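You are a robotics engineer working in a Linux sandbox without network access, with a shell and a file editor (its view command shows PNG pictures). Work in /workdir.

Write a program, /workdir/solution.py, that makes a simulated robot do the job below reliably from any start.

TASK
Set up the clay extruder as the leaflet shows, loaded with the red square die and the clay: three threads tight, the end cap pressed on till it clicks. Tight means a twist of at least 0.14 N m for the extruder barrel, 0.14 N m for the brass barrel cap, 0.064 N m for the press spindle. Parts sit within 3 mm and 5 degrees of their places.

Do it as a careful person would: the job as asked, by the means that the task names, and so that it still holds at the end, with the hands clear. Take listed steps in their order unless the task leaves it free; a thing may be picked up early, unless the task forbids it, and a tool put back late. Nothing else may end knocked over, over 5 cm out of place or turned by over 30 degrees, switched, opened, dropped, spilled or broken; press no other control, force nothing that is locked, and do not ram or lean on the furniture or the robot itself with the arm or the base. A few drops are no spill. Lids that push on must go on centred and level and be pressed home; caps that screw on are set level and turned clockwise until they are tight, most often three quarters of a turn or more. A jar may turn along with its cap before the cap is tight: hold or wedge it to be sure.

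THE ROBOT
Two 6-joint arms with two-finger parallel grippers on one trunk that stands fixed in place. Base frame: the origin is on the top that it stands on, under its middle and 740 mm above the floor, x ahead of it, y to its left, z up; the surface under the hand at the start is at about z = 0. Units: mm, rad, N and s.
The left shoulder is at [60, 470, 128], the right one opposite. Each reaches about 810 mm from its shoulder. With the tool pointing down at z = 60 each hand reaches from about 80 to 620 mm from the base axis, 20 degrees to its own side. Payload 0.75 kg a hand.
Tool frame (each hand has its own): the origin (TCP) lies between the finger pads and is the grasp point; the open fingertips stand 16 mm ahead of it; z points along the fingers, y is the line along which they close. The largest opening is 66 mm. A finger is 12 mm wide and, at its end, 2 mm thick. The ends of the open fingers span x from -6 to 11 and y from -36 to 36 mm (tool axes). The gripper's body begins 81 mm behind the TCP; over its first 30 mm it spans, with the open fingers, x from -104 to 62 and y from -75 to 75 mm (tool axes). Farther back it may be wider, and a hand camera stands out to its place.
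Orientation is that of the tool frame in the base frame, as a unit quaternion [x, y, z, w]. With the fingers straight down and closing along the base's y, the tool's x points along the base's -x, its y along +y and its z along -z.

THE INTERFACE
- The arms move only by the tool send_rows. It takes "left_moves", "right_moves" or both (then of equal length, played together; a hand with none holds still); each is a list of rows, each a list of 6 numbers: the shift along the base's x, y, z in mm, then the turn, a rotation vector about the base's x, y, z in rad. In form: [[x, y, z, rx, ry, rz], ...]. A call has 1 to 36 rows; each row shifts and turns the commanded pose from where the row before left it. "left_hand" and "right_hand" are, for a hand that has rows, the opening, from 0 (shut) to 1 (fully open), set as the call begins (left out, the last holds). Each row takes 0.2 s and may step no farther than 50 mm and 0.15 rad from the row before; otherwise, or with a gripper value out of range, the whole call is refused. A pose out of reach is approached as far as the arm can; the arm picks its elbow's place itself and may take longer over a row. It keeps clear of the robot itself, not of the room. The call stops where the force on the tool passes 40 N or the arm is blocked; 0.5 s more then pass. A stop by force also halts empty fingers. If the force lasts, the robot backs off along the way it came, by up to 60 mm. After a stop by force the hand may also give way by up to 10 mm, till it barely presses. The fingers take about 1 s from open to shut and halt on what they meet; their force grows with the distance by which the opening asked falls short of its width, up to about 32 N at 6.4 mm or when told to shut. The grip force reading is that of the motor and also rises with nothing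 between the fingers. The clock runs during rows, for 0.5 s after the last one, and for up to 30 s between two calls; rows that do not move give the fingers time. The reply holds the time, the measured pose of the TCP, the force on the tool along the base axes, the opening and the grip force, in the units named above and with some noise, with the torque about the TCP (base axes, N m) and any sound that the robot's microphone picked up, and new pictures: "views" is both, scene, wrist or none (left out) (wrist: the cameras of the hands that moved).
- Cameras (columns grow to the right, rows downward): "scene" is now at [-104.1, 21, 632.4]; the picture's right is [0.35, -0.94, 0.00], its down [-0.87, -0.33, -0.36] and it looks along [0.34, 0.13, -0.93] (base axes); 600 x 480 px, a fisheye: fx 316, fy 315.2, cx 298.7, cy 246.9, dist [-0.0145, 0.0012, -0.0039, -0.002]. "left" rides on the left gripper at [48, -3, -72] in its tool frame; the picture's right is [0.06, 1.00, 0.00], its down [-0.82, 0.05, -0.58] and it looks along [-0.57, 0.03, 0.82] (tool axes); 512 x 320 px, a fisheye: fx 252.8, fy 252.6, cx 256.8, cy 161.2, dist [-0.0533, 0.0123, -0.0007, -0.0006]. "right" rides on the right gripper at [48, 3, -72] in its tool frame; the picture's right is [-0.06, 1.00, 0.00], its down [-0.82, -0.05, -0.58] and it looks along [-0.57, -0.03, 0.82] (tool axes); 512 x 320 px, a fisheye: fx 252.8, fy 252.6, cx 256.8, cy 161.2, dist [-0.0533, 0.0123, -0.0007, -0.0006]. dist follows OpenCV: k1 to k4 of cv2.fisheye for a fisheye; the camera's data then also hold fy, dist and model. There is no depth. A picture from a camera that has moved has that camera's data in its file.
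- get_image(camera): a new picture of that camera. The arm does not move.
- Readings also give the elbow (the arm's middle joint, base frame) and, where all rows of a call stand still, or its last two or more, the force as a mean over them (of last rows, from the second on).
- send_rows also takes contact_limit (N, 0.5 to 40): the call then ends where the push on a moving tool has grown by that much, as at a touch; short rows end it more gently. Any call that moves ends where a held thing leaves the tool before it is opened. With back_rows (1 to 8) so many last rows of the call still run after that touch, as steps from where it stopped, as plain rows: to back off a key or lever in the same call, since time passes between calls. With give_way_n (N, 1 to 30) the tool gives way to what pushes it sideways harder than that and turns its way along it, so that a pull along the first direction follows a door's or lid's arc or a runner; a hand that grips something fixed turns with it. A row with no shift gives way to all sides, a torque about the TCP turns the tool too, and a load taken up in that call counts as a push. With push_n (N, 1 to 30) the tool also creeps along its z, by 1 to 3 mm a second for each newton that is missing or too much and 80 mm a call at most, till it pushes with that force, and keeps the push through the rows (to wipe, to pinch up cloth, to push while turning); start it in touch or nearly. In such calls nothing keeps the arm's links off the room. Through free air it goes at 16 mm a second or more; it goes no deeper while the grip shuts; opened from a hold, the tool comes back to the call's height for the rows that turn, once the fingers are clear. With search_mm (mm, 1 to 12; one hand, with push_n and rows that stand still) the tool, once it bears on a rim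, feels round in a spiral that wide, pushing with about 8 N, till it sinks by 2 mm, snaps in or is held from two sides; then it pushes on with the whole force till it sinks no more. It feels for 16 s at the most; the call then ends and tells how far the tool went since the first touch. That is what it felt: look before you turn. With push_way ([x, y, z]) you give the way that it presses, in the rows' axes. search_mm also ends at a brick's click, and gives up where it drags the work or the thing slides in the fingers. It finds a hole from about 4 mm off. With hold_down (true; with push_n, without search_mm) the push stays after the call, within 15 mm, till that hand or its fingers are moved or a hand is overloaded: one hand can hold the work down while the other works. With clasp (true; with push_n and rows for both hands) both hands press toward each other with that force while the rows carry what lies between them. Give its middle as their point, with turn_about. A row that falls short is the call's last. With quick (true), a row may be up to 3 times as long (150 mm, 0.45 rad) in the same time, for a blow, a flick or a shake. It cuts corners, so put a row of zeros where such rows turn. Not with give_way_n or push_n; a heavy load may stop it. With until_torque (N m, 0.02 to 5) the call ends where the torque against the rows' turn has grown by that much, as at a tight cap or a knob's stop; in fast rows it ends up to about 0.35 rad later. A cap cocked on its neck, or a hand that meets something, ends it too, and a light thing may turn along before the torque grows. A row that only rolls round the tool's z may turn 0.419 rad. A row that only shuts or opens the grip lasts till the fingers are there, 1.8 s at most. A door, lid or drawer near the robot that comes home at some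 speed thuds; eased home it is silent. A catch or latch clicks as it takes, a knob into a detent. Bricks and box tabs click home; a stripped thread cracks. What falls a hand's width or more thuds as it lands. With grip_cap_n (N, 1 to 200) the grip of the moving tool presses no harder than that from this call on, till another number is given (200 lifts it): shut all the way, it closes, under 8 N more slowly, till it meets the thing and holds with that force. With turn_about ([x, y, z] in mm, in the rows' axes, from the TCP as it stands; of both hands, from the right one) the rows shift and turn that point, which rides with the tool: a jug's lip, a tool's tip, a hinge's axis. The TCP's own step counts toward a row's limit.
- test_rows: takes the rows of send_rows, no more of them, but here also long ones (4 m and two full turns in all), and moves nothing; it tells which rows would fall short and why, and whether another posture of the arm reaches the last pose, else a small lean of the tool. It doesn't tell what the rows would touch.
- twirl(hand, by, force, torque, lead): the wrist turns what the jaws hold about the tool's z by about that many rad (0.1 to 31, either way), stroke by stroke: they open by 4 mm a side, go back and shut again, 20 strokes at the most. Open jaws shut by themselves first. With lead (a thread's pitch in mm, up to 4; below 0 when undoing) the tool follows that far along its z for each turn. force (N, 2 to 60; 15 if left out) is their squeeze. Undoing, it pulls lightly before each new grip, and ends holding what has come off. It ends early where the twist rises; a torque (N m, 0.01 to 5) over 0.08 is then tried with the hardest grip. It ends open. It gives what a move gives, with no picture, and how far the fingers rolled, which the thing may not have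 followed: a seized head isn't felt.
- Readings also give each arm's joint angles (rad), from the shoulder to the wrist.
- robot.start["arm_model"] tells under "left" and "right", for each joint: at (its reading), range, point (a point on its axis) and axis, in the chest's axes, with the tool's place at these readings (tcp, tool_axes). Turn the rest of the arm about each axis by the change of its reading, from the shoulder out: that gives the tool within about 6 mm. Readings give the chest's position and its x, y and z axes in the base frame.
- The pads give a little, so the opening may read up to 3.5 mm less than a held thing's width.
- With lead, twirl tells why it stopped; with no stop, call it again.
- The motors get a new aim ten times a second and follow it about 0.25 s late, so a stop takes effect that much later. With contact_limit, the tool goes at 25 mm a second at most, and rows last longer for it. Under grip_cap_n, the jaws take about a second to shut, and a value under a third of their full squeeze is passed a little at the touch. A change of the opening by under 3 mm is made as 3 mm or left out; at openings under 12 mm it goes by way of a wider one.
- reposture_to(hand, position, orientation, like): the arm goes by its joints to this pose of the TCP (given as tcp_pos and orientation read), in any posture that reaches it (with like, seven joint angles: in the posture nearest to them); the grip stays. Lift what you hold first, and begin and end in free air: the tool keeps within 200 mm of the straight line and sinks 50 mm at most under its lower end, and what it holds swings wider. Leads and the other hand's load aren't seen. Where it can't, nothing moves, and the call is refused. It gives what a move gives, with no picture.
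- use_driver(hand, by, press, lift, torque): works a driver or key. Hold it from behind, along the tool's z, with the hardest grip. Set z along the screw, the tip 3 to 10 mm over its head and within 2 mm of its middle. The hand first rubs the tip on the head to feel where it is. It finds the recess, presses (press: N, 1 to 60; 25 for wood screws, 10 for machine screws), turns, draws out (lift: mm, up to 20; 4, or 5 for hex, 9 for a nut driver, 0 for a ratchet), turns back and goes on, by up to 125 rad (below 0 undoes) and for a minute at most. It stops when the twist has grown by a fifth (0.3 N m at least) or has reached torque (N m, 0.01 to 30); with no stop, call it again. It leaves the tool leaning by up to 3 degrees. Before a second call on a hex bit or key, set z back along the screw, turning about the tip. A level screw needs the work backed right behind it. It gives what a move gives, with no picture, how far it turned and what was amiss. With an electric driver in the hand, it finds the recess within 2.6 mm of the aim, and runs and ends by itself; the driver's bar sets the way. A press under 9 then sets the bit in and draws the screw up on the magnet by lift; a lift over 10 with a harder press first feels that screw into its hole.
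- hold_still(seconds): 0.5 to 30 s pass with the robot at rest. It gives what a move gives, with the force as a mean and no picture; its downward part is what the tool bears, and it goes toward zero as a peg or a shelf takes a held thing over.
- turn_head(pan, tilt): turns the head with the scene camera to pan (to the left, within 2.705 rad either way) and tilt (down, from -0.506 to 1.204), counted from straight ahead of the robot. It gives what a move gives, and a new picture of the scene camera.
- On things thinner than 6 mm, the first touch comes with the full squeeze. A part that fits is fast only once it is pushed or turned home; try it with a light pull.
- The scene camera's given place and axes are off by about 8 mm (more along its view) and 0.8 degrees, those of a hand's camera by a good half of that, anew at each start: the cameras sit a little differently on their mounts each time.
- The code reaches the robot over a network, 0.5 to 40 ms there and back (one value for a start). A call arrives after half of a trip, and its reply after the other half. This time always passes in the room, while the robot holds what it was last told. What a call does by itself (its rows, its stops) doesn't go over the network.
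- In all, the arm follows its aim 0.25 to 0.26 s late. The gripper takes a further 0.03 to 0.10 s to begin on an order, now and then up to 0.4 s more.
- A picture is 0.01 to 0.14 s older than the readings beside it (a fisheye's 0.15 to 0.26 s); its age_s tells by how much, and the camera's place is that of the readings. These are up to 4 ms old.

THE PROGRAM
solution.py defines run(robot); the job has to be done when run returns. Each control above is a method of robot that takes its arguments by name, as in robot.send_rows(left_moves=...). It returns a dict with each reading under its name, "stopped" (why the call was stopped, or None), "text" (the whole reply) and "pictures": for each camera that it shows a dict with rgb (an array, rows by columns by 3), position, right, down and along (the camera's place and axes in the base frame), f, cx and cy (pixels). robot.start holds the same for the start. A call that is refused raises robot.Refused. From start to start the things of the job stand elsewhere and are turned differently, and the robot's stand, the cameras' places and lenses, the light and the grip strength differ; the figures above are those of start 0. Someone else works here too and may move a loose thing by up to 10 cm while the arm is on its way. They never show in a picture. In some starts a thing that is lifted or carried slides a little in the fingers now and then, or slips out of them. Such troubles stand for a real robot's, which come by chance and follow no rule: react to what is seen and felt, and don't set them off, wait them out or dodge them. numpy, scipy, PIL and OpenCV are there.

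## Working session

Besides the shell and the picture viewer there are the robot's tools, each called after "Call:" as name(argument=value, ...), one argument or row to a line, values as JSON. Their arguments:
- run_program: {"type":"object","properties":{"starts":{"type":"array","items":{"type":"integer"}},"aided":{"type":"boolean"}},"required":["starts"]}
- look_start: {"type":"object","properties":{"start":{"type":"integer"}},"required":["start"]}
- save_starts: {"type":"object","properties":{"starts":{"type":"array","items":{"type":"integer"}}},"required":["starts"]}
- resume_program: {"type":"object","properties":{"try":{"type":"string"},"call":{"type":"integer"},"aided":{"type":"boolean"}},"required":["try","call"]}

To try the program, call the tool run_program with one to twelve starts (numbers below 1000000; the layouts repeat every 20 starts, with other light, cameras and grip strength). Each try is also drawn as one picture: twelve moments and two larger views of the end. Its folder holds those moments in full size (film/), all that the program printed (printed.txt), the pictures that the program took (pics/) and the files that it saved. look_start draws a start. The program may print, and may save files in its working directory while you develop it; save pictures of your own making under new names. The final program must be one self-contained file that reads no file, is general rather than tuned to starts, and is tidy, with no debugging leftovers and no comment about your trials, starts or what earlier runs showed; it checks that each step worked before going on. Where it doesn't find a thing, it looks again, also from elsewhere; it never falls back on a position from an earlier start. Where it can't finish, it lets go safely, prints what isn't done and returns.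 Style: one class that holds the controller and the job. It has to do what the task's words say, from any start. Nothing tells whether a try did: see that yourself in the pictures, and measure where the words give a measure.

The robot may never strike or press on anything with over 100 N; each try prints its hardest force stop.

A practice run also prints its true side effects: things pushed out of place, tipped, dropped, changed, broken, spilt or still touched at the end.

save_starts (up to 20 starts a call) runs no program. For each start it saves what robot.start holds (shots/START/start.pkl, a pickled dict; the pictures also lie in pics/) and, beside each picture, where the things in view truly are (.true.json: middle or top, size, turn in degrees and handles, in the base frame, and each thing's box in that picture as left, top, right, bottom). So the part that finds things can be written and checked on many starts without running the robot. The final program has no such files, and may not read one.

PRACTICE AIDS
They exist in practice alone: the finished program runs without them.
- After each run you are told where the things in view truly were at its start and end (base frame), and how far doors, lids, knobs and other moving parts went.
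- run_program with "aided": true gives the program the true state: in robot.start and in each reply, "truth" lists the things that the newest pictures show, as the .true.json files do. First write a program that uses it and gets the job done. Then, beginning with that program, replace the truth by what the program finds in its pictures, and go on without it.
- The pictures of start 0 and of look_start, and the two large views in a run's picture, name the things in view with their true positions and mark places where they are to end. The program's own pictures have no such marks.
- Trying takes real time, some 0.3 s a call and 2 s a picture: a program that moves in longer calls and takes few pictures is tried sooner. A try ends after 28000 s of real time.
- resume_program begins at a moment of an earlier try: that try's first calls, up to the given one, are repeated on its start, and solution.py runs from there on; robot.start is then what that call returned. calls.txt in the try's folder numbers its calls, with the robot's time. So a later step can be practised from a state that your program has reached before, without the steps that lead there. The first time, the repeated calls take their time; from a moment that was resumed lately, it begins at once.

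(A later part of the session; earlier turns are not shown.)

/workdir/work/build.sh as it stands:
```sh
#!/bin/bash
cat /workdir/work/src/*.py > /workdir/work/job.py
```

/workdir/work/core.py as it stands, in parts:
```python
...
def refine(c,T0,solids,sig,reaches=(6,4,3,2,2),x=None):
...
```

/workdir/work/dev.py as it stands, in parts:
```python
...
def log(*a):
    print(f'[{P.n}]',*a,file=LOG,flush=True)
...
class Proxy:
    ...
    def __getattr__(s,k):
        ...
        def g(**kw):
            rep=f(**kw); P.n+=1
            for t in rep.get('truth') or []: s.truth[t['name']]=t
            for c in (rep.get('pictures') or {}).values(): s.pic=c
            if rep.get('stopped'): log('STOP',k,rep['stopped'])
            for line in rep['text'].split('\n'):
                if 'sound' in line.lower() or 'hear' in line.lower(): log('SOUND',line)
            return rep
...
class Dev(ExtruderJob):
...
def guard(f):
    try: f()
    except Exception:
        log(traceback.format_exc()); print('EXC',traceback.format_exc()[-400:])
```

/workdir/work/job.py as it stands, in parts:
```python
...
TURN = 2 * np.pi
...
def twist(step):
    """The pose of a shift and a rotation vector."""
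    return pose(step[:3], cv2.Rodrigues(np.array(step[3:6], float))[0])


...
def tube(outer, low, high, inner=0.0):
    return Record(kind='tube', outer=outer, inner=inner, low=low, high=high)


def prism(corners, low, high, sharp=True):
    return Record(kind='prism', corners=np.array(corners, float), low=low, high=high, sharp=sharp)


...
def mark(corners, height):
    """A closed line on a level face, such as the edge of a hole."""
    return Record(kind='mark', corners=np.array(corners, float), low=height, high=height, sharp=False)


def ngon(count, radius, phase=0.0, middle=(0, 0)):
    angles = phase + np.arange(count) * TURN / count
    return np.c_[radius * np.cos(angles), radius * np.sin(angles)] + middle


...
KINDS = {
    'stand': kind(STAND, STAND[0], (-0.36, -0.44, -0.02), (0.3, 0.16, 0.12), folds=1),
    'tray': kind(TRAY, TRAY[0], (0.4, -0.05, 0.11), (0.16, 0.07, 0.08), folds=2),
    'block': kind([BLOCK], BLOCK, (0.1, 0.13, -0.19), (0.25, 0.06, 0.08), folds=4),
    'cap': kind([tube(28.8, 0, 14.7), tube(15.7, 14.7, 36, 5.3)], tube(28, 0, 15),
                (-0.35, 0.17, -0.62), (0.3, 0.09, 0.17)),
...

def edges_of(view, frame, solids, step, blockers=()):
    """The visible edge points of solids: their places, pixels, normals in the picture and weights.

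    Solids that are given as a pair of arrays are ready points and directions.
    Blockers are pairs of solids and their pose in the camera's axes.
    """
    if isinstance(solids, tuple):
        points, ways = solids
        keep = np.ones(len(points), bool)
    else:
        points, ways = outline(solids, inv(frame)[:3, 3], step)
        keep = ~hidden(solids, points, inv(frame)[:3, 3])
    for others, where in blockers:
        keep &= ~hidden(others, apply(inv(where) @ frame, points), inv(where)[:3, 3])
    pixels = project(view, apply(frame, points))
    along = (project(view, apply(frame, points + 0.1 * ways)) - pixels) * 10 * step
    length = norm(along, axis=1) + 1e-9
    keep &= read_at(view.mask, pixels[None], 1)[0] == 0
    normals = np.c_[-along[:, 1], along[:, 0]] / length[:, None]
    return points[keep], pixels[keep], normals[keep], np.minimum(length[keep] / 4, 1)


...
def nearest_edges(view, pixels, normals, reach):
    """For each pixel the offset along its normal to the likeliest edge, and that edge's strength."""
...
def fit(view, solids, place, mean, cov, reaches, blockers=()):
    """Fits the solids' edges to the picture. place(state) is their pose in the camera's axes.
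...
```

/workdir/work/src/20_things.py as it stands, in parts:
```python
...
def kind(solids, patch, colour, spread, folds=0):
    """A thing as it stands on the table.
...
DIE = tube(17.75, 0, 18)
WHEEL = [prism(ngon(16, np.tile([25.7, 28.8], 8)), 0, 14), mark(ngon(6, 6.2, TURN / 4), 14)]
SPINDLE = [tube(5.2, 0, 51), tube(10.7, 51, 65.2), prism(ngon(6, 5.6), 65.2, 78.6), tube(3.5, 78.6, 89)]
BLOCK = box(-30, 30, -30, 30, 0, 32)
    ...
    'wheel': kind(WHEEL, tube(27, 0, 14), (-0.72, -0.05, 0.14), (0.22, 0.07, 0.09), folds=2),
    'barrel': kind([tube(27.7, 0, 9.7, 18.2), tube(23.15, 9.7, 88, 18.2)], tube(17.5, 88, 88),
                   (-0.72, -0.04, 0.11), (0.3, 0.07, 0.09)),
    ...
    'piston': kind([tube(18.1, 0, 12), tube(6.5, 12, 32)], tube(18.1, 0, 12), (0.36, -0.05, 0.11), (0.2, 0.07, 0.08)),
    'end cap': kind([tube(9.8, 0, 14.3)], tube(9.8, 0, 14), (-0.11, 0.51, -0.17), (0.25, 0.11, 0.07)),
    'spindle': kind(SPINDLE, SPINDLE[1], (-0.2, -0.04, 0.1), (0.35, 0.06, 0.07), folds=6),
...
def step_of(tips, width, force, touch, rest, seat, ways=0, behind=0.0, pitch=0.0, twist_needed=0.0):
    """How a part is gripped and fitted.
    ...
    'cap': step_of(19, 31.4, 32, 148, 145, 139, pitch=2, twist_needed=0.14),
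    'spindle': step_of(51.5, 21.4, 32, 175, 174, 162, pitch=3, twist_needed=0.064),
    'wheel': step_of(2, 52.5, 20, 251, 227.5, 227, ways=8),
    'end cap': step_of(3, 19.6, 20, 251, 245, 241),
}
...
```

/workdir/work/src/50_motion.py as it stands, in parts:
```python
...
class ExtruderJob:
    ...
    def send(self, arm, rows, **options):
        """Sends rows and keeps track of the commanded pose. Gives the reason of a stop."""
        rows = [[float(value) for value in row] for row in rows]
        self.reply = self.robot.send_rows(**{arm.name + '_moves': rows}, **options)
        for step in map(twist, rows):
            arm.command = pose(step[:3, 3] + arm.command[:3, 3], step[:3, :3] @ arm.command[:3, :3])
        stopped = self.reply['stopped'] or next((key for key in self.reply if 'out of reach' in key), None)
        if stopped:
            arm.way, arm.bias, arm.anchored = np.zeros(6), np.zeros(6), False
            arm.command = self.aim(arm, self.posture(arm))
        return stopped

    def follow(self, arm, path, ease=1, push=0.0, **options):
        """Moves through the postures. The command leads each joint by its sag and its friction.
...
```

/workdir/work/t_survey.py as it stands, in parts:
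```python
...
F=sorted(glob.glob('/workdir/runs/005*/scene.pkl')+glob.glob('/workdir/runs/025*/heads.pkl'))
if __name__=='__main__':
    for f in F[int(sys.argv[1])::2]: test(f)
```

```bash
cd /workdir/work; ./lg "  go |sight_stand" 200 | head -70
```

```text
/workdir/runs/026_start0/
[441] SURVEY missing []
[441] CHECKPOINT 441
[441] ADVANCE wheel t 926.0
[445]  fit 445_2 measure found 0.88 seen 99 odd 0.6 moved [0.6 0.8 0.3] [-0.   0.   2.2]
[445]  fit 445_3 measure found 0.89 seen 99 odd 0.4 moved [-0.1  0.   0.2] [ 0.   0.1 -0.7]
[449]  fit 449_2 measure found 0.04 seen 167 odd 0.4 moved [-0.3  1.2 -0. ] [ 0.  -0.  -0.7]
[449] SETBACK the wheel is not where it was < advance advance pick take take examine
[456] SURVEY missing []
[456] CHECKPOINT 456
[456] ADVANCE wheel t 945.6
[460]  fit 460_2 measure found 0.84 seen 93 odd 0.6 moved [1.5 1.6 0.2] [-0.   0.   2.1]
[460]  fit 460_3 measure found 0.88 seen 93 odd 0.3 moved [-0.1  0.   0.2] [-0.   0.  -0.7]
[464]  fit 464_2 measure found 0.79 seen 167 odd 0.3 moved [ 0.3 -0.3  0.1] [-0.  0.  0.]
[464]  fit 464_3 measure found 0.79 seen 167 odd 0.2 moved [-0.  -0.   0.1] [-0.  0.  0.]
[470] SETBACK the fingers did not close on the wheel < advance advance pick take take close_on
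[477] SURVEY missing []
[477] CHECKPOINT 477
[477] ADVANCE wheel t 971.8
[481]  fit 481_2 measure found 0.87 seen 87 odd 1.0 moved [1.4 1.5 0.6] [-0.1  0.1  2.6]
[481]  fit 481_3 measure found 0.90 seen 86 odd 0.8 moved [-0.3 -0.   0.6] [-0.   0.1 -0.8]
[485]  fit 485_2 measure found 0.80 seen 167 odd 0.5 moved [ 0.1 -0.5  0.3] [0. 0. 0.]
[485]  fit 485_3 measure found 0.80 seen 167 odd 0.4 moved [-0.1 -0.   0.2] [0. 0. 0.]
[491] TOOK wheel right fit at [ 181.7 -163.8    0. ] tilt 0.39 F[-0.7 -0.4  3.1] T[0.12, -0.15, -0.08] open 55.3 grip 17.3 ([167.0, -175.0, 7.0], -129.0, 0, [0.0, 14.0])
[493]  fit 493_1 <genexpr> found 0.75 seen 157 odd 1.4 moved [-0.1  0.4  0.2] [ 0.1 -0.1 -0.2]
[493]  fit 493_2 <genexpr> found 0.75 seen 157 odd 0.6 moved [-0.2  0.4  0.2] [ 0.  -0.2 -0.2]
[495]  fit 495_1 <genexpr> found 0.73 seen 157 odd 0.4 moved [ 0.   0.1 -0.1] [-0.1  0.1  0. ]
[495]  fit 495_2 <genexpr> found 0.73 seen 157 odd 0.1 moved [ 0.1  0.2 -0.2] [-0.1  0.1  0.1]
[497]  fit 497_1 <genexpr> found 0.72 seen 157 odd 0.1 moved [ 0.  0. -0.] [ 0.  -0.1  0. ]
[497]  fit 497_2 <genexpr> found 0.72 seen 157 odd 0.0 moved [ 0.  0. -0.] [ 0.1 -0.1  0. ]
[498]  fit 498_1 <genexpr> found 0.74 seen 157 odd 0.0 moved [ 0.  0. -0.] [ 0. -0.  0.]
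[498]  fit 498_2 <genexpr> found 0.74 seen 157 odd 0.0 moved [ 0.  0. -0.] [ 0. -0.  0.]
[504] LOWER wheel True 6 [  0.4   0.  228.5] F[3.3 6.2 4.1] T[-0.1, 0.09, 0.02] open 55.3 grip 16.9
[508]  fit 508_2 measure found 0.86 seen 127 odd 0.7 moved [0.2 0.2 1.5] [ 0.2 -0.2  0.1]
[508]  fit 508_3 measure found 0.86 seen 127 odd 0.3 moved [ 0.1  0.1 -0.1] [ 0.1 -0.1 -0. ]
[508] INSPECT wheel [0.2 0.1 1.5] [ 0.2 -0.3  0.3] truth ([351.0, -20.0, 235.0], -174.0, 0, [228.0, 242.0]) stand [359.9  -5. ]
[508] CHECKPOINT 508
[508] ADVANCE end cap t 1017.8
[512]  fit 512_2 measure found 0.96 seen 40 odd 0.3 moved [-0.1  2.1 -0.1] [ 0. -0. -0.]
[516]  fit 516_2 measure found 0.76 seen 53 odd 0.4 moved [ 0.2 -0.3 -0.2] [ 0.1 -0.   0. ]
[523] TOOK end cap right fit at [ 219.1 -229.1   -0. ] tilt 0.39 F[ 0.2 -0.   3.4] T[0.0, -0.01, 0.05] open 18.9 grip 18.7 ([204.0, -240.0, 8.0], 88.0, 0, [0.0, 15.0])
[525]  fit 525_1 <genexpr> found 0.57 seen 30 odd 1.0 moved [0.1 0.4 0.3] [ 0.7 -0.2  0. ]
[525]  fit 525_2 <genexpr> found 0.90 seen 31 odd 1.5 moved [ 1.   3.8 -1.6] [ 4.5 -1.3  0.1]
[525] SLID end cap [ 1.   3.8 -1.6] [ 4.5 -1.3  0.1] ([204.0, -241.0, 32.0], 88.0, 0, [24.0, 39.0])
[527]  fit 527_1 <genexpr> found 0.97 seen 31 odd 1.0 moved [-0.1 -0.3 -0. ] [-1.   0.4 -0. ]
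[527]  fit 527_2 <genexpr> found 1.00 seen 30 odd 0.4 moved [-0.2 -0.5  0.1] [-1.7  0.7 -0.1]
[529]  fit 529_1 <genexpr> found 0.94 seen 31 odd 0.4 moved [ 0.  -0.1  0.1] [-0.3  0.1 -0. ]
[529]  fit 529_2 <genexpr> found 0.84 seen 31 odd 0.5 moved [-0.2 -1.1  0.8] [-1.   0.2  0. ]
[530]  fit 530_1 <genexpr> found 0.90 seen 31 odd 0.6 moved [ 0.  -0.3  0.2] [-0.3  0.  -0. ]
[530]  fit 530_2 <genexpr> found 0.77 seen 31 odd 0.4 moved [-0.2 -0.9  0.7] [-0.7  0.1  0. ]
[540] LOWER end cap True 10 [  0.4   0.5 241.3] F[ 7.5 10.3  5.1] T[-0.04, 0.02, -0.01] open 18.9 grip 19.7
[540] CHECKPOINT press
[541] push 5 [  0.4   0.4 241.1] F[ 6.3 10.9  3.8] T[0.15, -0.16, -0.03] open 18.9 grip 18.2 ([349.0, -21.0, 251.0], 69.0, 2, [243.0, 259.0]) 967]
[542] SOUND heard: snap
[542] push 10 [  0.7   0.6 239.6] F[1.9 3.  8.8] T[0.19, -0.33, -0.05] open 18.9 grip 18.9 ([350.0, -20.0, 250.0], 69.0, 0, [242.0, 258.0]) 967] | heard: snap
[543] push 15 [  0.6   0.3 239.5] F[ 5.9  9.  16.8] T[0.15, -0.25, -0.04] open 18.9 grip 18.3 ([350.0, -20.0, 250.0], 69.0, 0, [242.0, 258.0]) 967]
[544] push 20 [  0.5   0.2 239.4] F[11.2 15.8 16.9] T[0.21, -0.27, -0.04] open 18.9 grip 18.7 ([350.0, -20.0, 250.0], 69.0, 1, [242.0, 258.0]) 967]
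[545] push 25 [ -0.7  -1.7 237.9] F[11.4 16.7 21.1] T[0.02, -0.24, -0.05] open 18.9 grip 18.9 ([350.0, -20.0, 250.0], 69.0, 1, [242.0, 258.0]) 967]
[546] push 30 [ -0.8  -2.1 237.7] F[13.3 19.3 27.7] T[0.09, -0.18, 0.02] open 18.9 grip 18.6 ([350.0, -20.0, 250.0], 69.0, 1, [242.0, 258.0]) 967]
[550]  fit 550_2 measure found 0.89 seen 47 odd 2.2 moved [-0.8 -0.4  1.3] [ 1.4 -0.9  0. ]
[550] INSPECT end cap [-0.6 -0.3  1.2] [ 1.4 -0.9 -0.1] truth ([350.0, -20.0, 250.0], 70.0, 0, [243.0, 258.0]) stand [359.9  -5. ]
```

```bash
cd /workdir/work; python - <<'EOF'
import cv2,numpy as np
d='/workdir/runs/026_start0/'
ims=[]
for n,(x,y) in (('0516_2',(420,150)),('0525_1',(420,150)),('0525_2',(420,150)),('0530_1',(420,150)),('0550_2',(420,30)),('0508_2',(420,30))):
    im=cv2.imread(d+f'o{n}.jpg')[y:y+200,x:x+220]; im=cv2.resize(im,None,fx=2,fy=2,interpolation=cv2.INTER_CUBIC); cv2.putText(im,n,(4,16),0,.55,(0,255,255),1); ims.append(im)
cv2.imwrite('a.png',np.vstack([np.hstack(ims[:3]),np.hstack(ims[3:])]))
EOF
grep -E "^\[5(3[0-9]|40)\]" ../runs/026_start0/log.txt | grep -v fit | cut -c1-150
```

```text
[531]   go r lower 3 at [357.8  -5.9 276.6] err [0.1 1.7 0.6] dq [ 0 -4  8  3  0  1]
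[532]   go r settle 3 at [358.3  -8.7 275.7] err [ 0.6 -1.2 -0.4] dq [ -1   7 -13  -2  -8   2]
[533]   go r settle 3 at [356.7  -8.1 276. ] err [-1.  -0.5  0. ] dq [ 0  2 -2  4  3 -1]
[534]   go r settle 3 at [357.7  -8.7 276.4] err [ 0.  -1.   0.1] dq [ 0  1  0 -2  4 -1]
[535]   go r settle 3 at [358.1  -7.7 279.9] err [ 0.5 -0.   3.2] dq [ 0  0 10 -1  4  1]
[536]   go r settle 1 at [358.3  -7.8 271. ] err [ 0.2 -0.  -5.1] dq [  1  -1 -15  -4  -8   0]
[537]   go r settle 1 at [357.9  -5.9 275.9] err [-0.   1.7  0.2] dq [ 0 -3  4  4 -3 -6]
[538]   go r settle 3 at [358.9  -7.5 276.5] err [1.3 0.  1. ] dq [ 0 -1  5 -4  0  4]
[539]   go r lower 10 at [356.9  -7.8 270.5] err [-0.7 -0.3  7.5] dq [-1 10  5  5 -1 -1]
[540]   go r lower 14 at [358.   -7.2 263.8] err [0.4 0.3 1.8] dq [-2  5 -5  5 -9 -2]
[540] LOWER end cap True 10 [  0.4   0.5 241.3] F[ 7.5 10.3  5.1] T[-0.04, 0.02, -0.01] open 18.9 grip 19.7
[540] CHECKPOINT press
```

View /workdir/work/a.png

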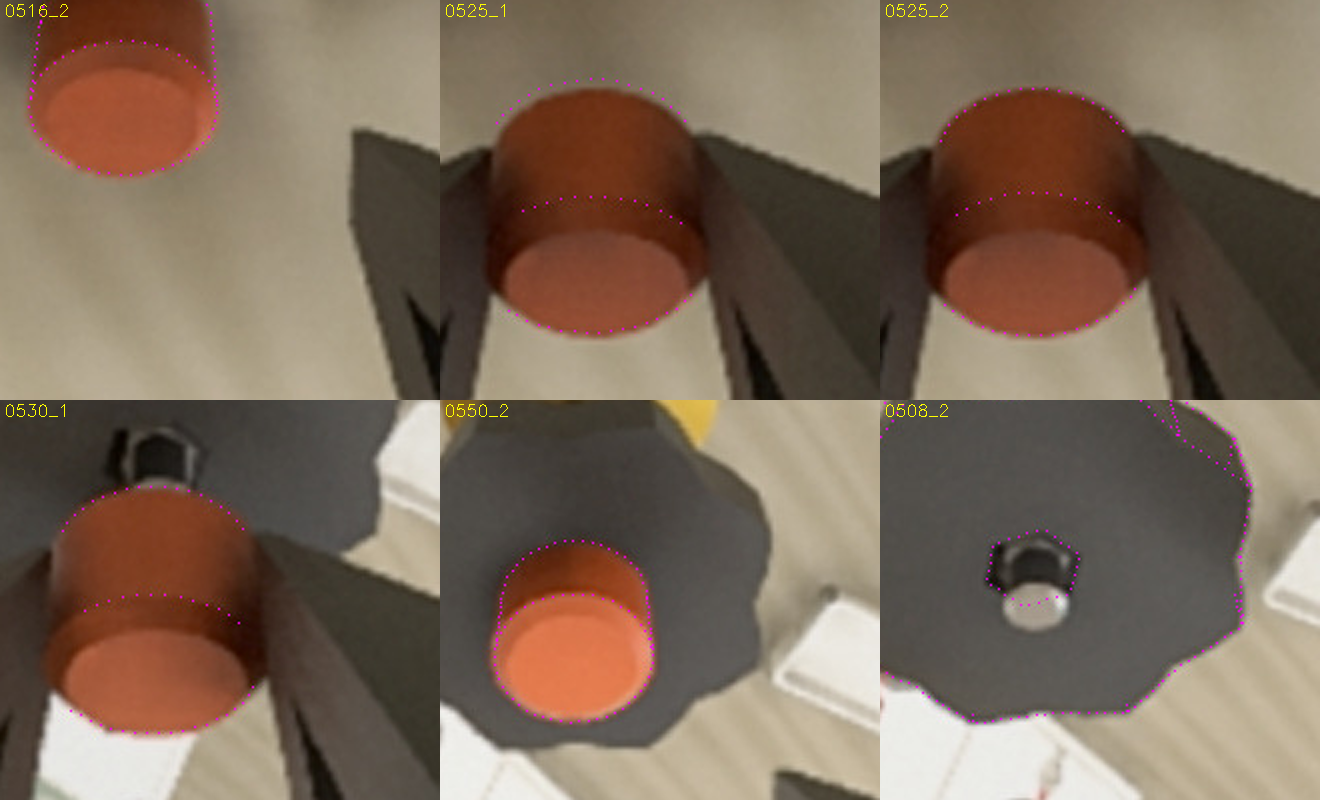

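```bash
cd /workdir/work; export OMP_NUM_THREADS=1 OPENBLAS_NUM_THREADS=1; cat > refine.py <<'EOF'
import glob,pickle,sys,random
from job import *
from scipy.optimize import minimize
np.set_printoptions(precision=2,suppress=True,linewidth=200)
def load(name,pat='0[12]*',n=12,minfound=.5,who=None):
    out=[]; seen=set()
    F=sorted(glob.glob(f'/workdir/runs/{pat}/f*.pkl')); random.Random(1).shuffle(F)
    for f in F:
        key=f.rsplit('_',1)[0]
        if key in seen: continue
        d=pickle.load(open(f,'rb'))
        if d['name']!=name or d['found']<minfound or (who and d['who'] not in who): continue
        seen.add(key); logs=np.log(cv2.GaussianBlur(d['rgb'].astype(np.float32),(0,0),.7)+20)
        d['view']=Record(tones=np.dstack([logs.mean(2),logs[...,0]-logs[...,1],logs[...,2]-logs[...,1]]),mask=np.unpackbits(d['mask']).reshape(320,512),focal=d['focal'],middle=d['middle'],bend=d['bend'],flows={},rgb=d['rgb'])
        d['f']=f[14:]; d['table']=d['who'] in('rate','measure')
        out.append(d)
        if len(out)==n: break
    return out
def refit(d,solids):
    sd=(1.5,1.5,.2,.002,.002,.02) if d['table'] else (.7,.7,.7,.01,.01,.02)
    base=d['frame'] if d['table'] else d['prior']
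    r=fit(d['view'],solids,lambda s:base@twist(s),np.zeros(6),np.diag(sd)**2,(3,2,2),d['blockers']); return base@twist(r.state),r
def score(d,solids,frame):
    p,px,nm,w=edges_of(d['view'],frame,solids,1,d['blockers']); o,s=nearest_edges(d['view'],px,nm,2)
    return (w*np.minimum(s/.05,1)*np.exp(-.5*(o/.45)**2)).sum()/w.sum()
def tune(D,model,x0,rounds=4):
    x=np.array(x0,float)
    for it in range(rounds):
        fr=[refit(d,model(*x)) for d in D]; f=lambda x:np.mean([score(d,model(*x),F) for d,(F,_) in zip(D,fr)])
        print(it,x,'score %.3f'%f(x),'found %.2f odd %.1f'%(np.mean([r.found for _,r in fr]),np.mean([r.odd for _,r in fr])),flush=True)
        for i in range(len(x)):
            c=[x+np.eye(len(x))[i]*k for k in (np.array([-.9,-.6,-.3,0,.3,.6,.9]) if it<2 else np.array([-.3,-.15,0,.15,.3]))]; x=max(c,key=f)
    print('final',x); return x
def show(D,solids,size=330,cols=4):
    ims=[]
    for d in D:
        F,r=refit(d,solids); px=edges_of(d['view'],F,solids,1.5,d['blockers'])[1]
        lo,hi=px.min(0),px.max(0); c=(lo+hi)/2; h=(hi-lo).max()/2+8; k=size/(2*h)
        M=np.array([[k,0,size/2-k*c[0]],[0,k,size/2-k*c[1]]])
        im=cv2.warpAffine((255*(d['rgb'][:,:,::-1]/255.)**.6).astype(np.uint8),M,(size,size),flags=cv2.INTER_CUBIC)
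        for u,v in px@M[:,:2].T+M[:,2]: im[int(round(v)),int(round(u))]=(255,0,255)
        cv2.putText(im,d['f'][:3]+d['f'][9:-4]+' %.2f'%r.found,(3,12),0,.42,(0,255,255),1); ims.append(im)
    while len(ims)%cols: ims.append(0*ims[0])
    return np.vstack([np.hstack(ims[i:i+cols]) for i in range(0,len(ims),cols)])
if __name__=='__main__':
    D=load('end cap','026*')
    m=lambda r,h,r2,h2:[tube(r,0,h),mark(ngon(20,r2),h2)]
    x=tune(D,m,(9.8,13,7.8,15.5),5); rows=[show(D[:4],m(*x))]
    for n in ('barrel','cap','spindle'): rows.append(show(load(n,'02[23]*',4),KINDS[n].solids))
    cv2.imwrite('a.png',np.vstack(rows))
EOF
python refine.py
```

```text
0 [ 9.8 13.   7.8 15.5] score 0.427 found 0.66 odd 0.9
1 [ 9.8 13.6  7.8 15.5] score 0.536 found 0.75 odd 0.9
2 [ 9.8 13.6  7.8 15.5] score 0.536 found 0.75 odd 0.9
3 [ 9.8  13.6   7.95 15.5 ] score 0.550 found 0.78 odd 0.8
4 [ 9.95 13.6   7.95 15.5 ] score 0.569 found 0.78 odd 0.8
final [ 9.95 13.6   7.95 15.5 ]
```

View /workdir/work/a.png

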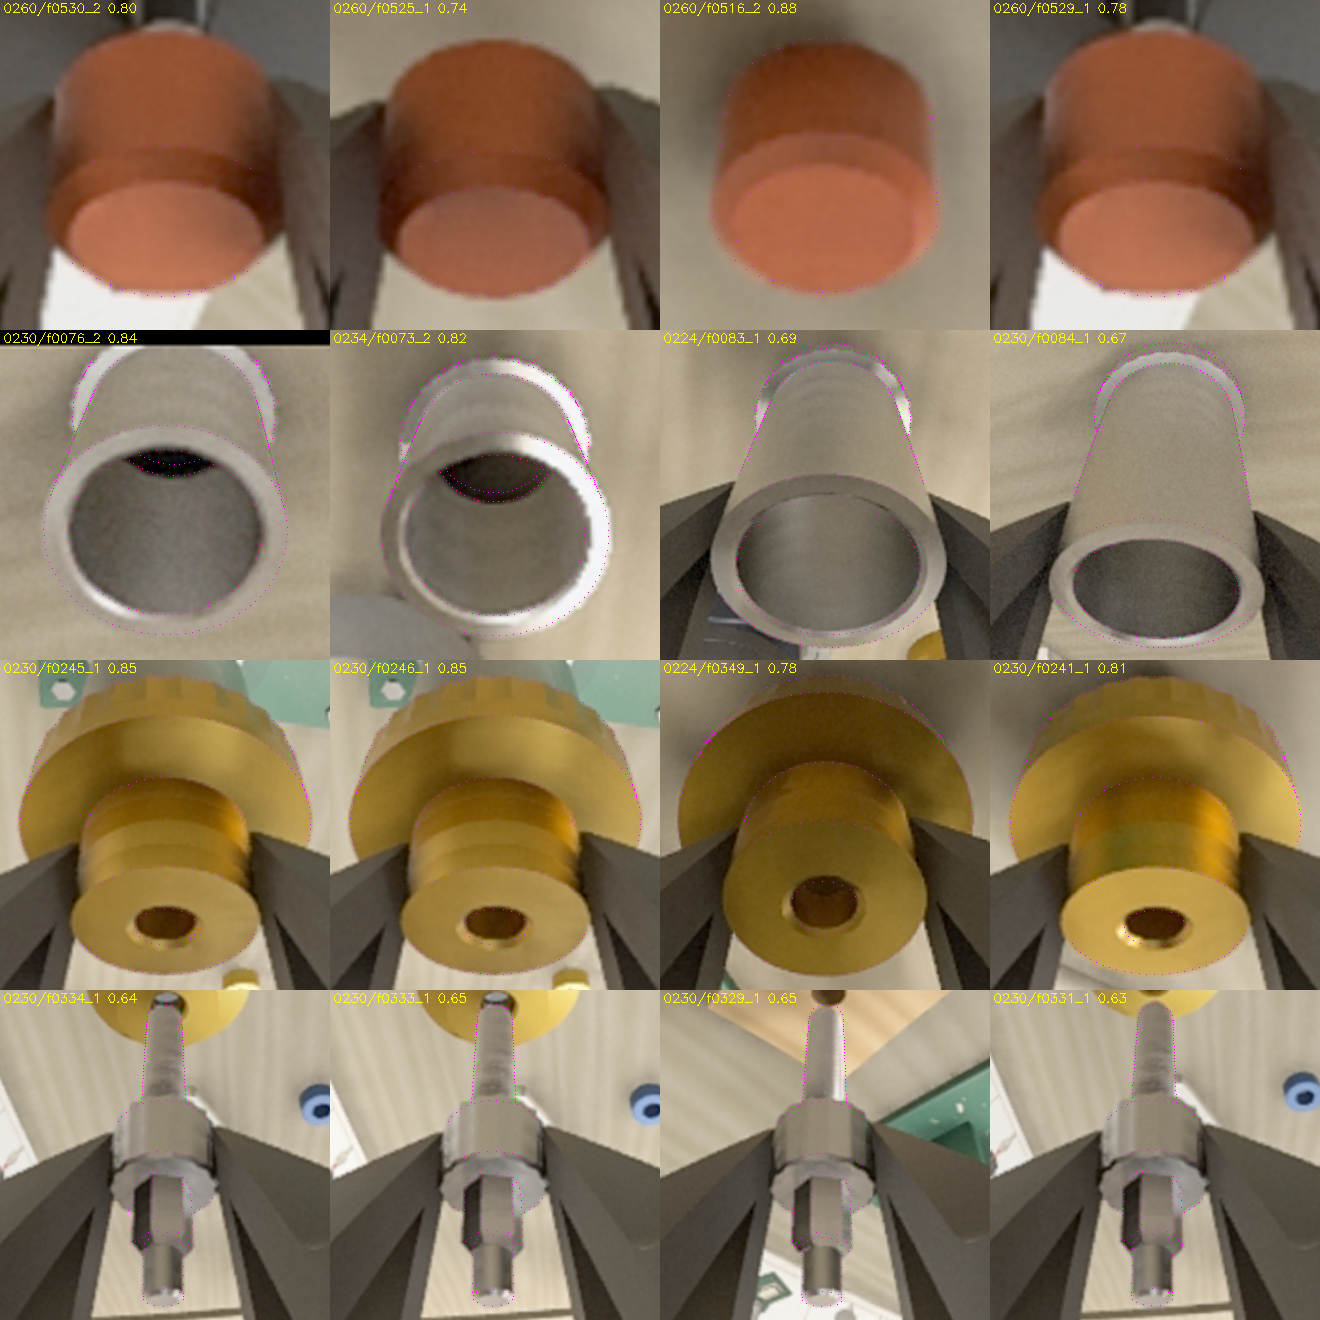

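```bash
cd /workdir/work; export OMP_NUM_THREADS=1 OPENBLAS_NUM_THREADS=1; cat > t_ref.py <<'EOF'
from refine import *
M={'barrel':(lambda a,b,c,d,e:[tube(a,0,b),tube(c,b,d,e)],(27.7,9.7,23.15,88,18.2)),
'cap':(lambda a,b,c,d,e:[tube(a,0,b),tube(c,b,d,e)],(28.8,14.7,15.7,36,5.3)),
'spindle':(lambda a,b,c,d,e,f,g,h:[tube(a,0,b),tube(c,b,d),prism(ngon(6,5.6),d,e),tube(g,e,h)],(5.2,51,10.7,65.2,78.6,0,3.5,89)),
'clay':(lambda a,b:[tube(a,0,b)],(17.5,49)),
'piston':(lambda a,b,c,d:[tube(a,0,b),tube(c,b,d)],(18.1,12,6.5,32)),
'die':(lambda a,b,c:[tube(a,0,b),mark(ngon(4,c),b)],(17.75,18,9)),
'wheel':(lambda a,b,c,d:[prism(ngon(16,np.tile([a,b],8)),0,c),mark(ngon(6,d,TURN/4),c)],(25.7,28.8,14,6.2))}
rows=[]
for n in sys.argv[2:]:
    D=load(n,'02[2346]*',10); print(n,len(D)); x=tune(D,*M[n],3); rows.append(show(D[:4],M[n][0](*x),300))
cv2.imwrite(sys.argv[1],np.vstack(rows))
EOF
python t_ref.py b.png barrel cap spindle > /tmp/a.txt & python t_ref.py a.png clay piston die wheel > /tmp/b.txt; wait; cat /tmp/a.txt /tmp/b.txt | grep -v "^1 "
```

```text
barrel 10
0 [27.7   9.7  23.15 88.   18.2 ] score 0.513 found 0.72 odd 0.4
2 [27.7  10.6  23.15 88.   18.2 ] score 0.524 found 0.71 odd 0.5
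final [27.7  10.6  23.15 88.   18.2 ]
cap 10
0 [28.8 14.7 15.7 36.   5.3] score 0.626 found 0.83 odd 0.4
2 [28.8 14.7 15.7 36.   3.5] score 0.645 found 0.83 odd 0.4
final [28.8  14.7  15.85 36.    3.5 ]
spindle 4
0 [ 5.2 51.  10.7 65.2 78.6  0.   3.5 89. ] score 0.439 found 0.64 odd 0.8
2 [ 5.2 49.8 10.7 65.2 79.8 -1.8  3.5 89. ] score 0.496 found 0.73 odd 0.8
final [ 5.05 49.65 10.7  65.35 79.65 -2.1   3.35 88.85]
clay 10
0 [17.5 49. ] score 0.737 found 0.91 odd 0.7
2 [17.5 49. ] score 0.737 found 0.91 odd 0.7
final [17.5 49. ]
piston 10
0 [18.1 12.   6.5 32. ] score 0.529 found 0.71 odd 0.7
2 [18.1 12.   6.5 32. ] score 0.529 found 0.71 odd 0.7
final [18.1  12.    6.65 32.  ]
die 10
0 [17.75 18.    9.  ] score 0.538 found 0.77 odd 1.1
2 [17.75 18.    9.  ] score 0.538 found 0.77 odd 1.1
final [17.75 18.    9.  ]
wheel 10
0 [25.7 28.8 14.   6.2] score 0.587 found 0.81 odd 0.2
2 [25.7 28.8 14.   5.9] score 0.596 found 0.81 odd 0.2
final [25.7  28.95 13.85  6.05]
```

View /workdir/work/a.png

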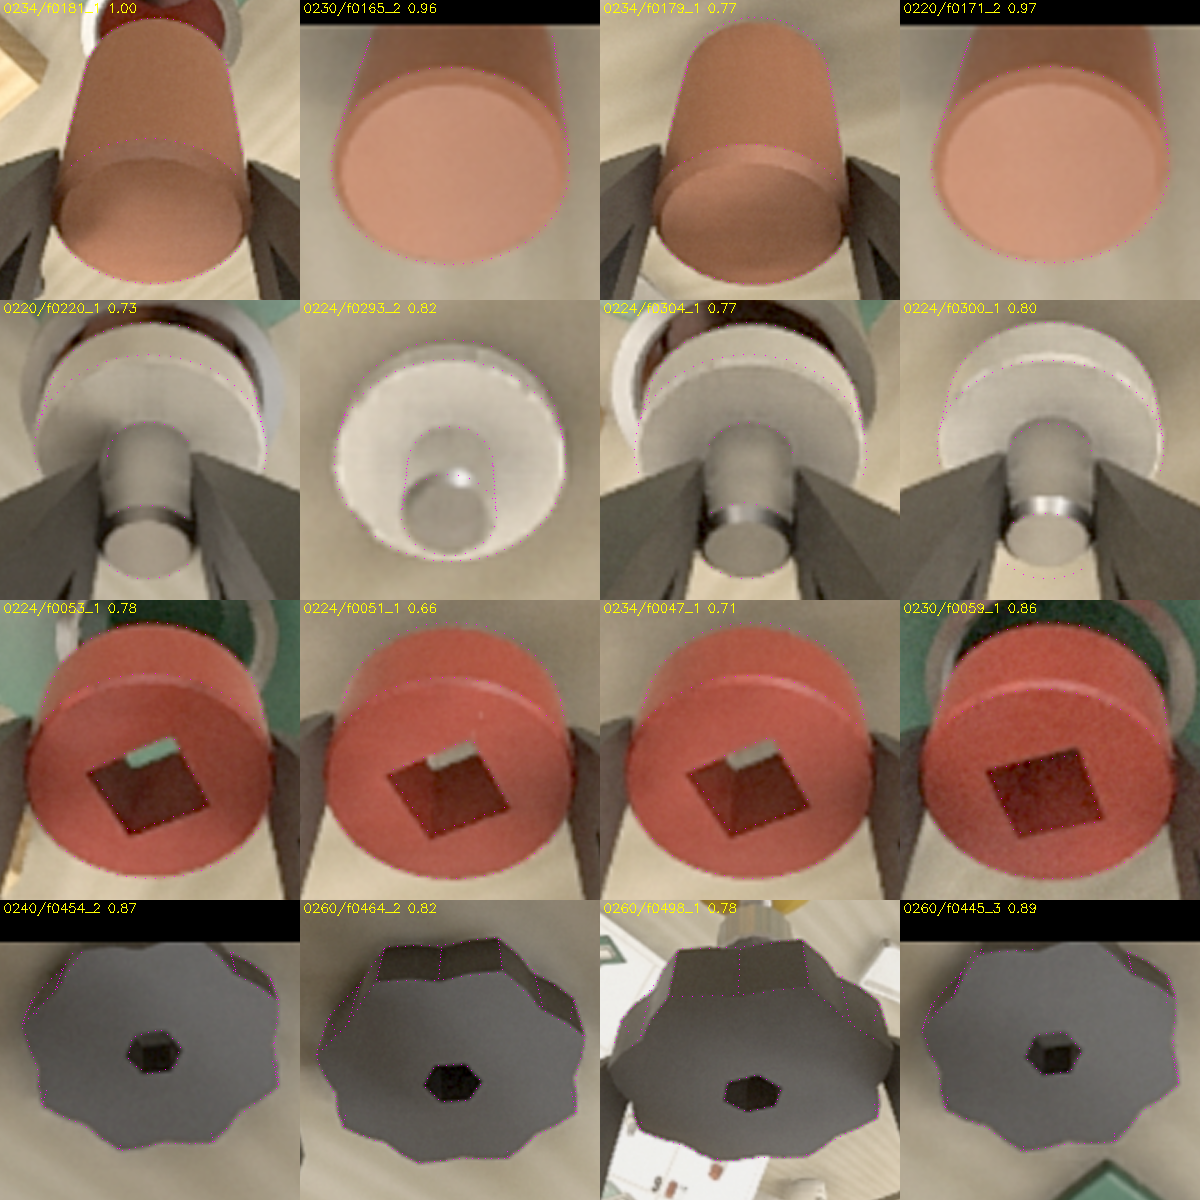

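```bash
cd /workdir/work; df -h /workdir | tail -1; du -sh ../runs; ls ../runs/026_start0/pics | head -4; ls ../runs/026_start0/pics | wc -l; python - <<'EOF'
def sub(f,a,b,n=1):
    s=open(f).read(); assert s.count(a)>=1,(f,a); open(f,'w').write(s.replace(a,b) if n==0 else s.replace(a,b,n))
f='src/20_things.py'
sub(f,"SPINDLE = [tube(5.2, 0, 51), tube(10.7, 51, 65.2), prism(ngon(6, 5.6), 65.2, 78.6), tube(3.5, 78.6, 89)]","SPINDLE = [tube(5.1, 0, 50), tube(10.7, 50, 65.3), prism(ngon(6, 5.6), 65.3, 79.5), tube(3.4, 79.5, 89)]")
sub(f,"mark(ngon(6, 6.2, TURN / 4), 14)","mark(ngon(6, 6.05, TURN / 4), 14)")
sub(f,"kind([tube(9.8, 0, 14.3)], tube(9.8, 0, 14), (-0.11, 0.51, -0.17), (0.25, 0.11, 0.07))","kind([tube(10, 0, 13.5), mark(ngon(20, 8), 15.5)], tube(10, 0, 14),\n                    (-0.11, 0.51, -0.17), (0.25, 0.11, 0.07))")
sub(f,"tube(27.7, 0, 9.7, 18.2), tube(23.15, 9.7, 88, 18.2)","tube(27.7, 0, 10.2, 18.2), tube(23.15, 10.2, 88, 18.2)")
sub(f,"step_of(2, 52.5, 20, 251, 227.5, 227, ways=8)","step_of(2.5, 56, 20, 251, 228, 228, ways=8)")
sub(f,"step_of(3, 19.6, 20, 251, 245, 241)","step_of(3, 19.6, 25, 251, 244.5, 242.5)")
sub(f,"step_of(51.5, 21.4","step_of(51, 21.4")
f='src/50_motion.py'
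sub(f,'''        for step in map(twist, rows):''','''        if arm.held == 'end cap' and any(sound in str(self.reply.get('heard')) for sound in ('snap', 'click')):
            self.fastened.add(arm.held)
        for step in map(twist, rows):''')
f='src/80_fitting.py'
sub(f,'''        pass
''','''        """Presses the held end cap down, harder and harder, till its click is heard."""
        posture = self.posture(arm)
        for force in (10, 14, 18, 23, 28):
            self.follow(arm, [posture], ease=4, push=force)
            if arm.held in self.fastened:
                return
        raise RuntimeError('the end cap does not click')
''')
EOF
./build.sh; cat > ../solution.py <<'EOF'
import sys; sys.path.insert(0,'/workdir/work')
from dev import *
def run(robot):
    guard(Dev(Proxy(robot)).run)
EOF
python - <<'EOF'
s=open('dev.py').read()
s=s.replace("log('SOUND',line)","log('SOUND',line,rep.get('heard'))")
open('dev.py','w').write(s)
EOF
```

```text
/dev/vda        252G  2.8G   79G   4% /
1009M	../runs
497_scene.json
497_scene.png
498_scene.json
498_scene.png
60
```

```bash
cd /workdir; cat solution.py; ls work work/src; wc -l work/src/*.py work/dev.py; df -h . | tail -1
```

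```text
import sys; sys.path.insert(0,'/workdir/work')
from dev import *
def run(robot):
    guard(Dev(Proxy(robot)).run)
work:
V.pkl
V2.pkl
V3.pkl
__pycache__
a.png
b.png
ba.py
ba2.py
build.sh
cam.py
col.py
core.py
dev.py
fing.py
fing2.py
fr.py
job.py
kin.py
kin2.py
lag.py
lf.py
lg
lib0.py
m.py
m2.py
m3.py
mont.py
mounts.pkl
off.py
refine.py
sag.py
sc0.png
sc1.png
sc2.png
sc3.png
sc4.png
selfc.py
src
src_old1
stand.py
t_col.py
t_det.py
t_plan.py
t_ref.py
t_survey.py
top.py
truth.json

work/src:
00_geometry.py
10_shapes.py
20_things.py
30_vision.py
40_arm.py
50_motion.py
60_seeing.py
70_handling.py
80_fitting.py
90_job.py
   84 work/src/00_geometry.py
  127 work/src/10_shapes.py
  109 work/src/20_things.py
  207 work/src/30_vision.py
  114 work/src/40_arm.py
  269 work/src/50_motion.py
  204 work/src/60_seeing.py
  208 work/src/70_handling.py
  150 work/src/80_fitting.py
  104 work/src/90_job.py
   98 work/dev.py
 1674 total
/dev/vda        252G  2.8G   79G   4% /
```

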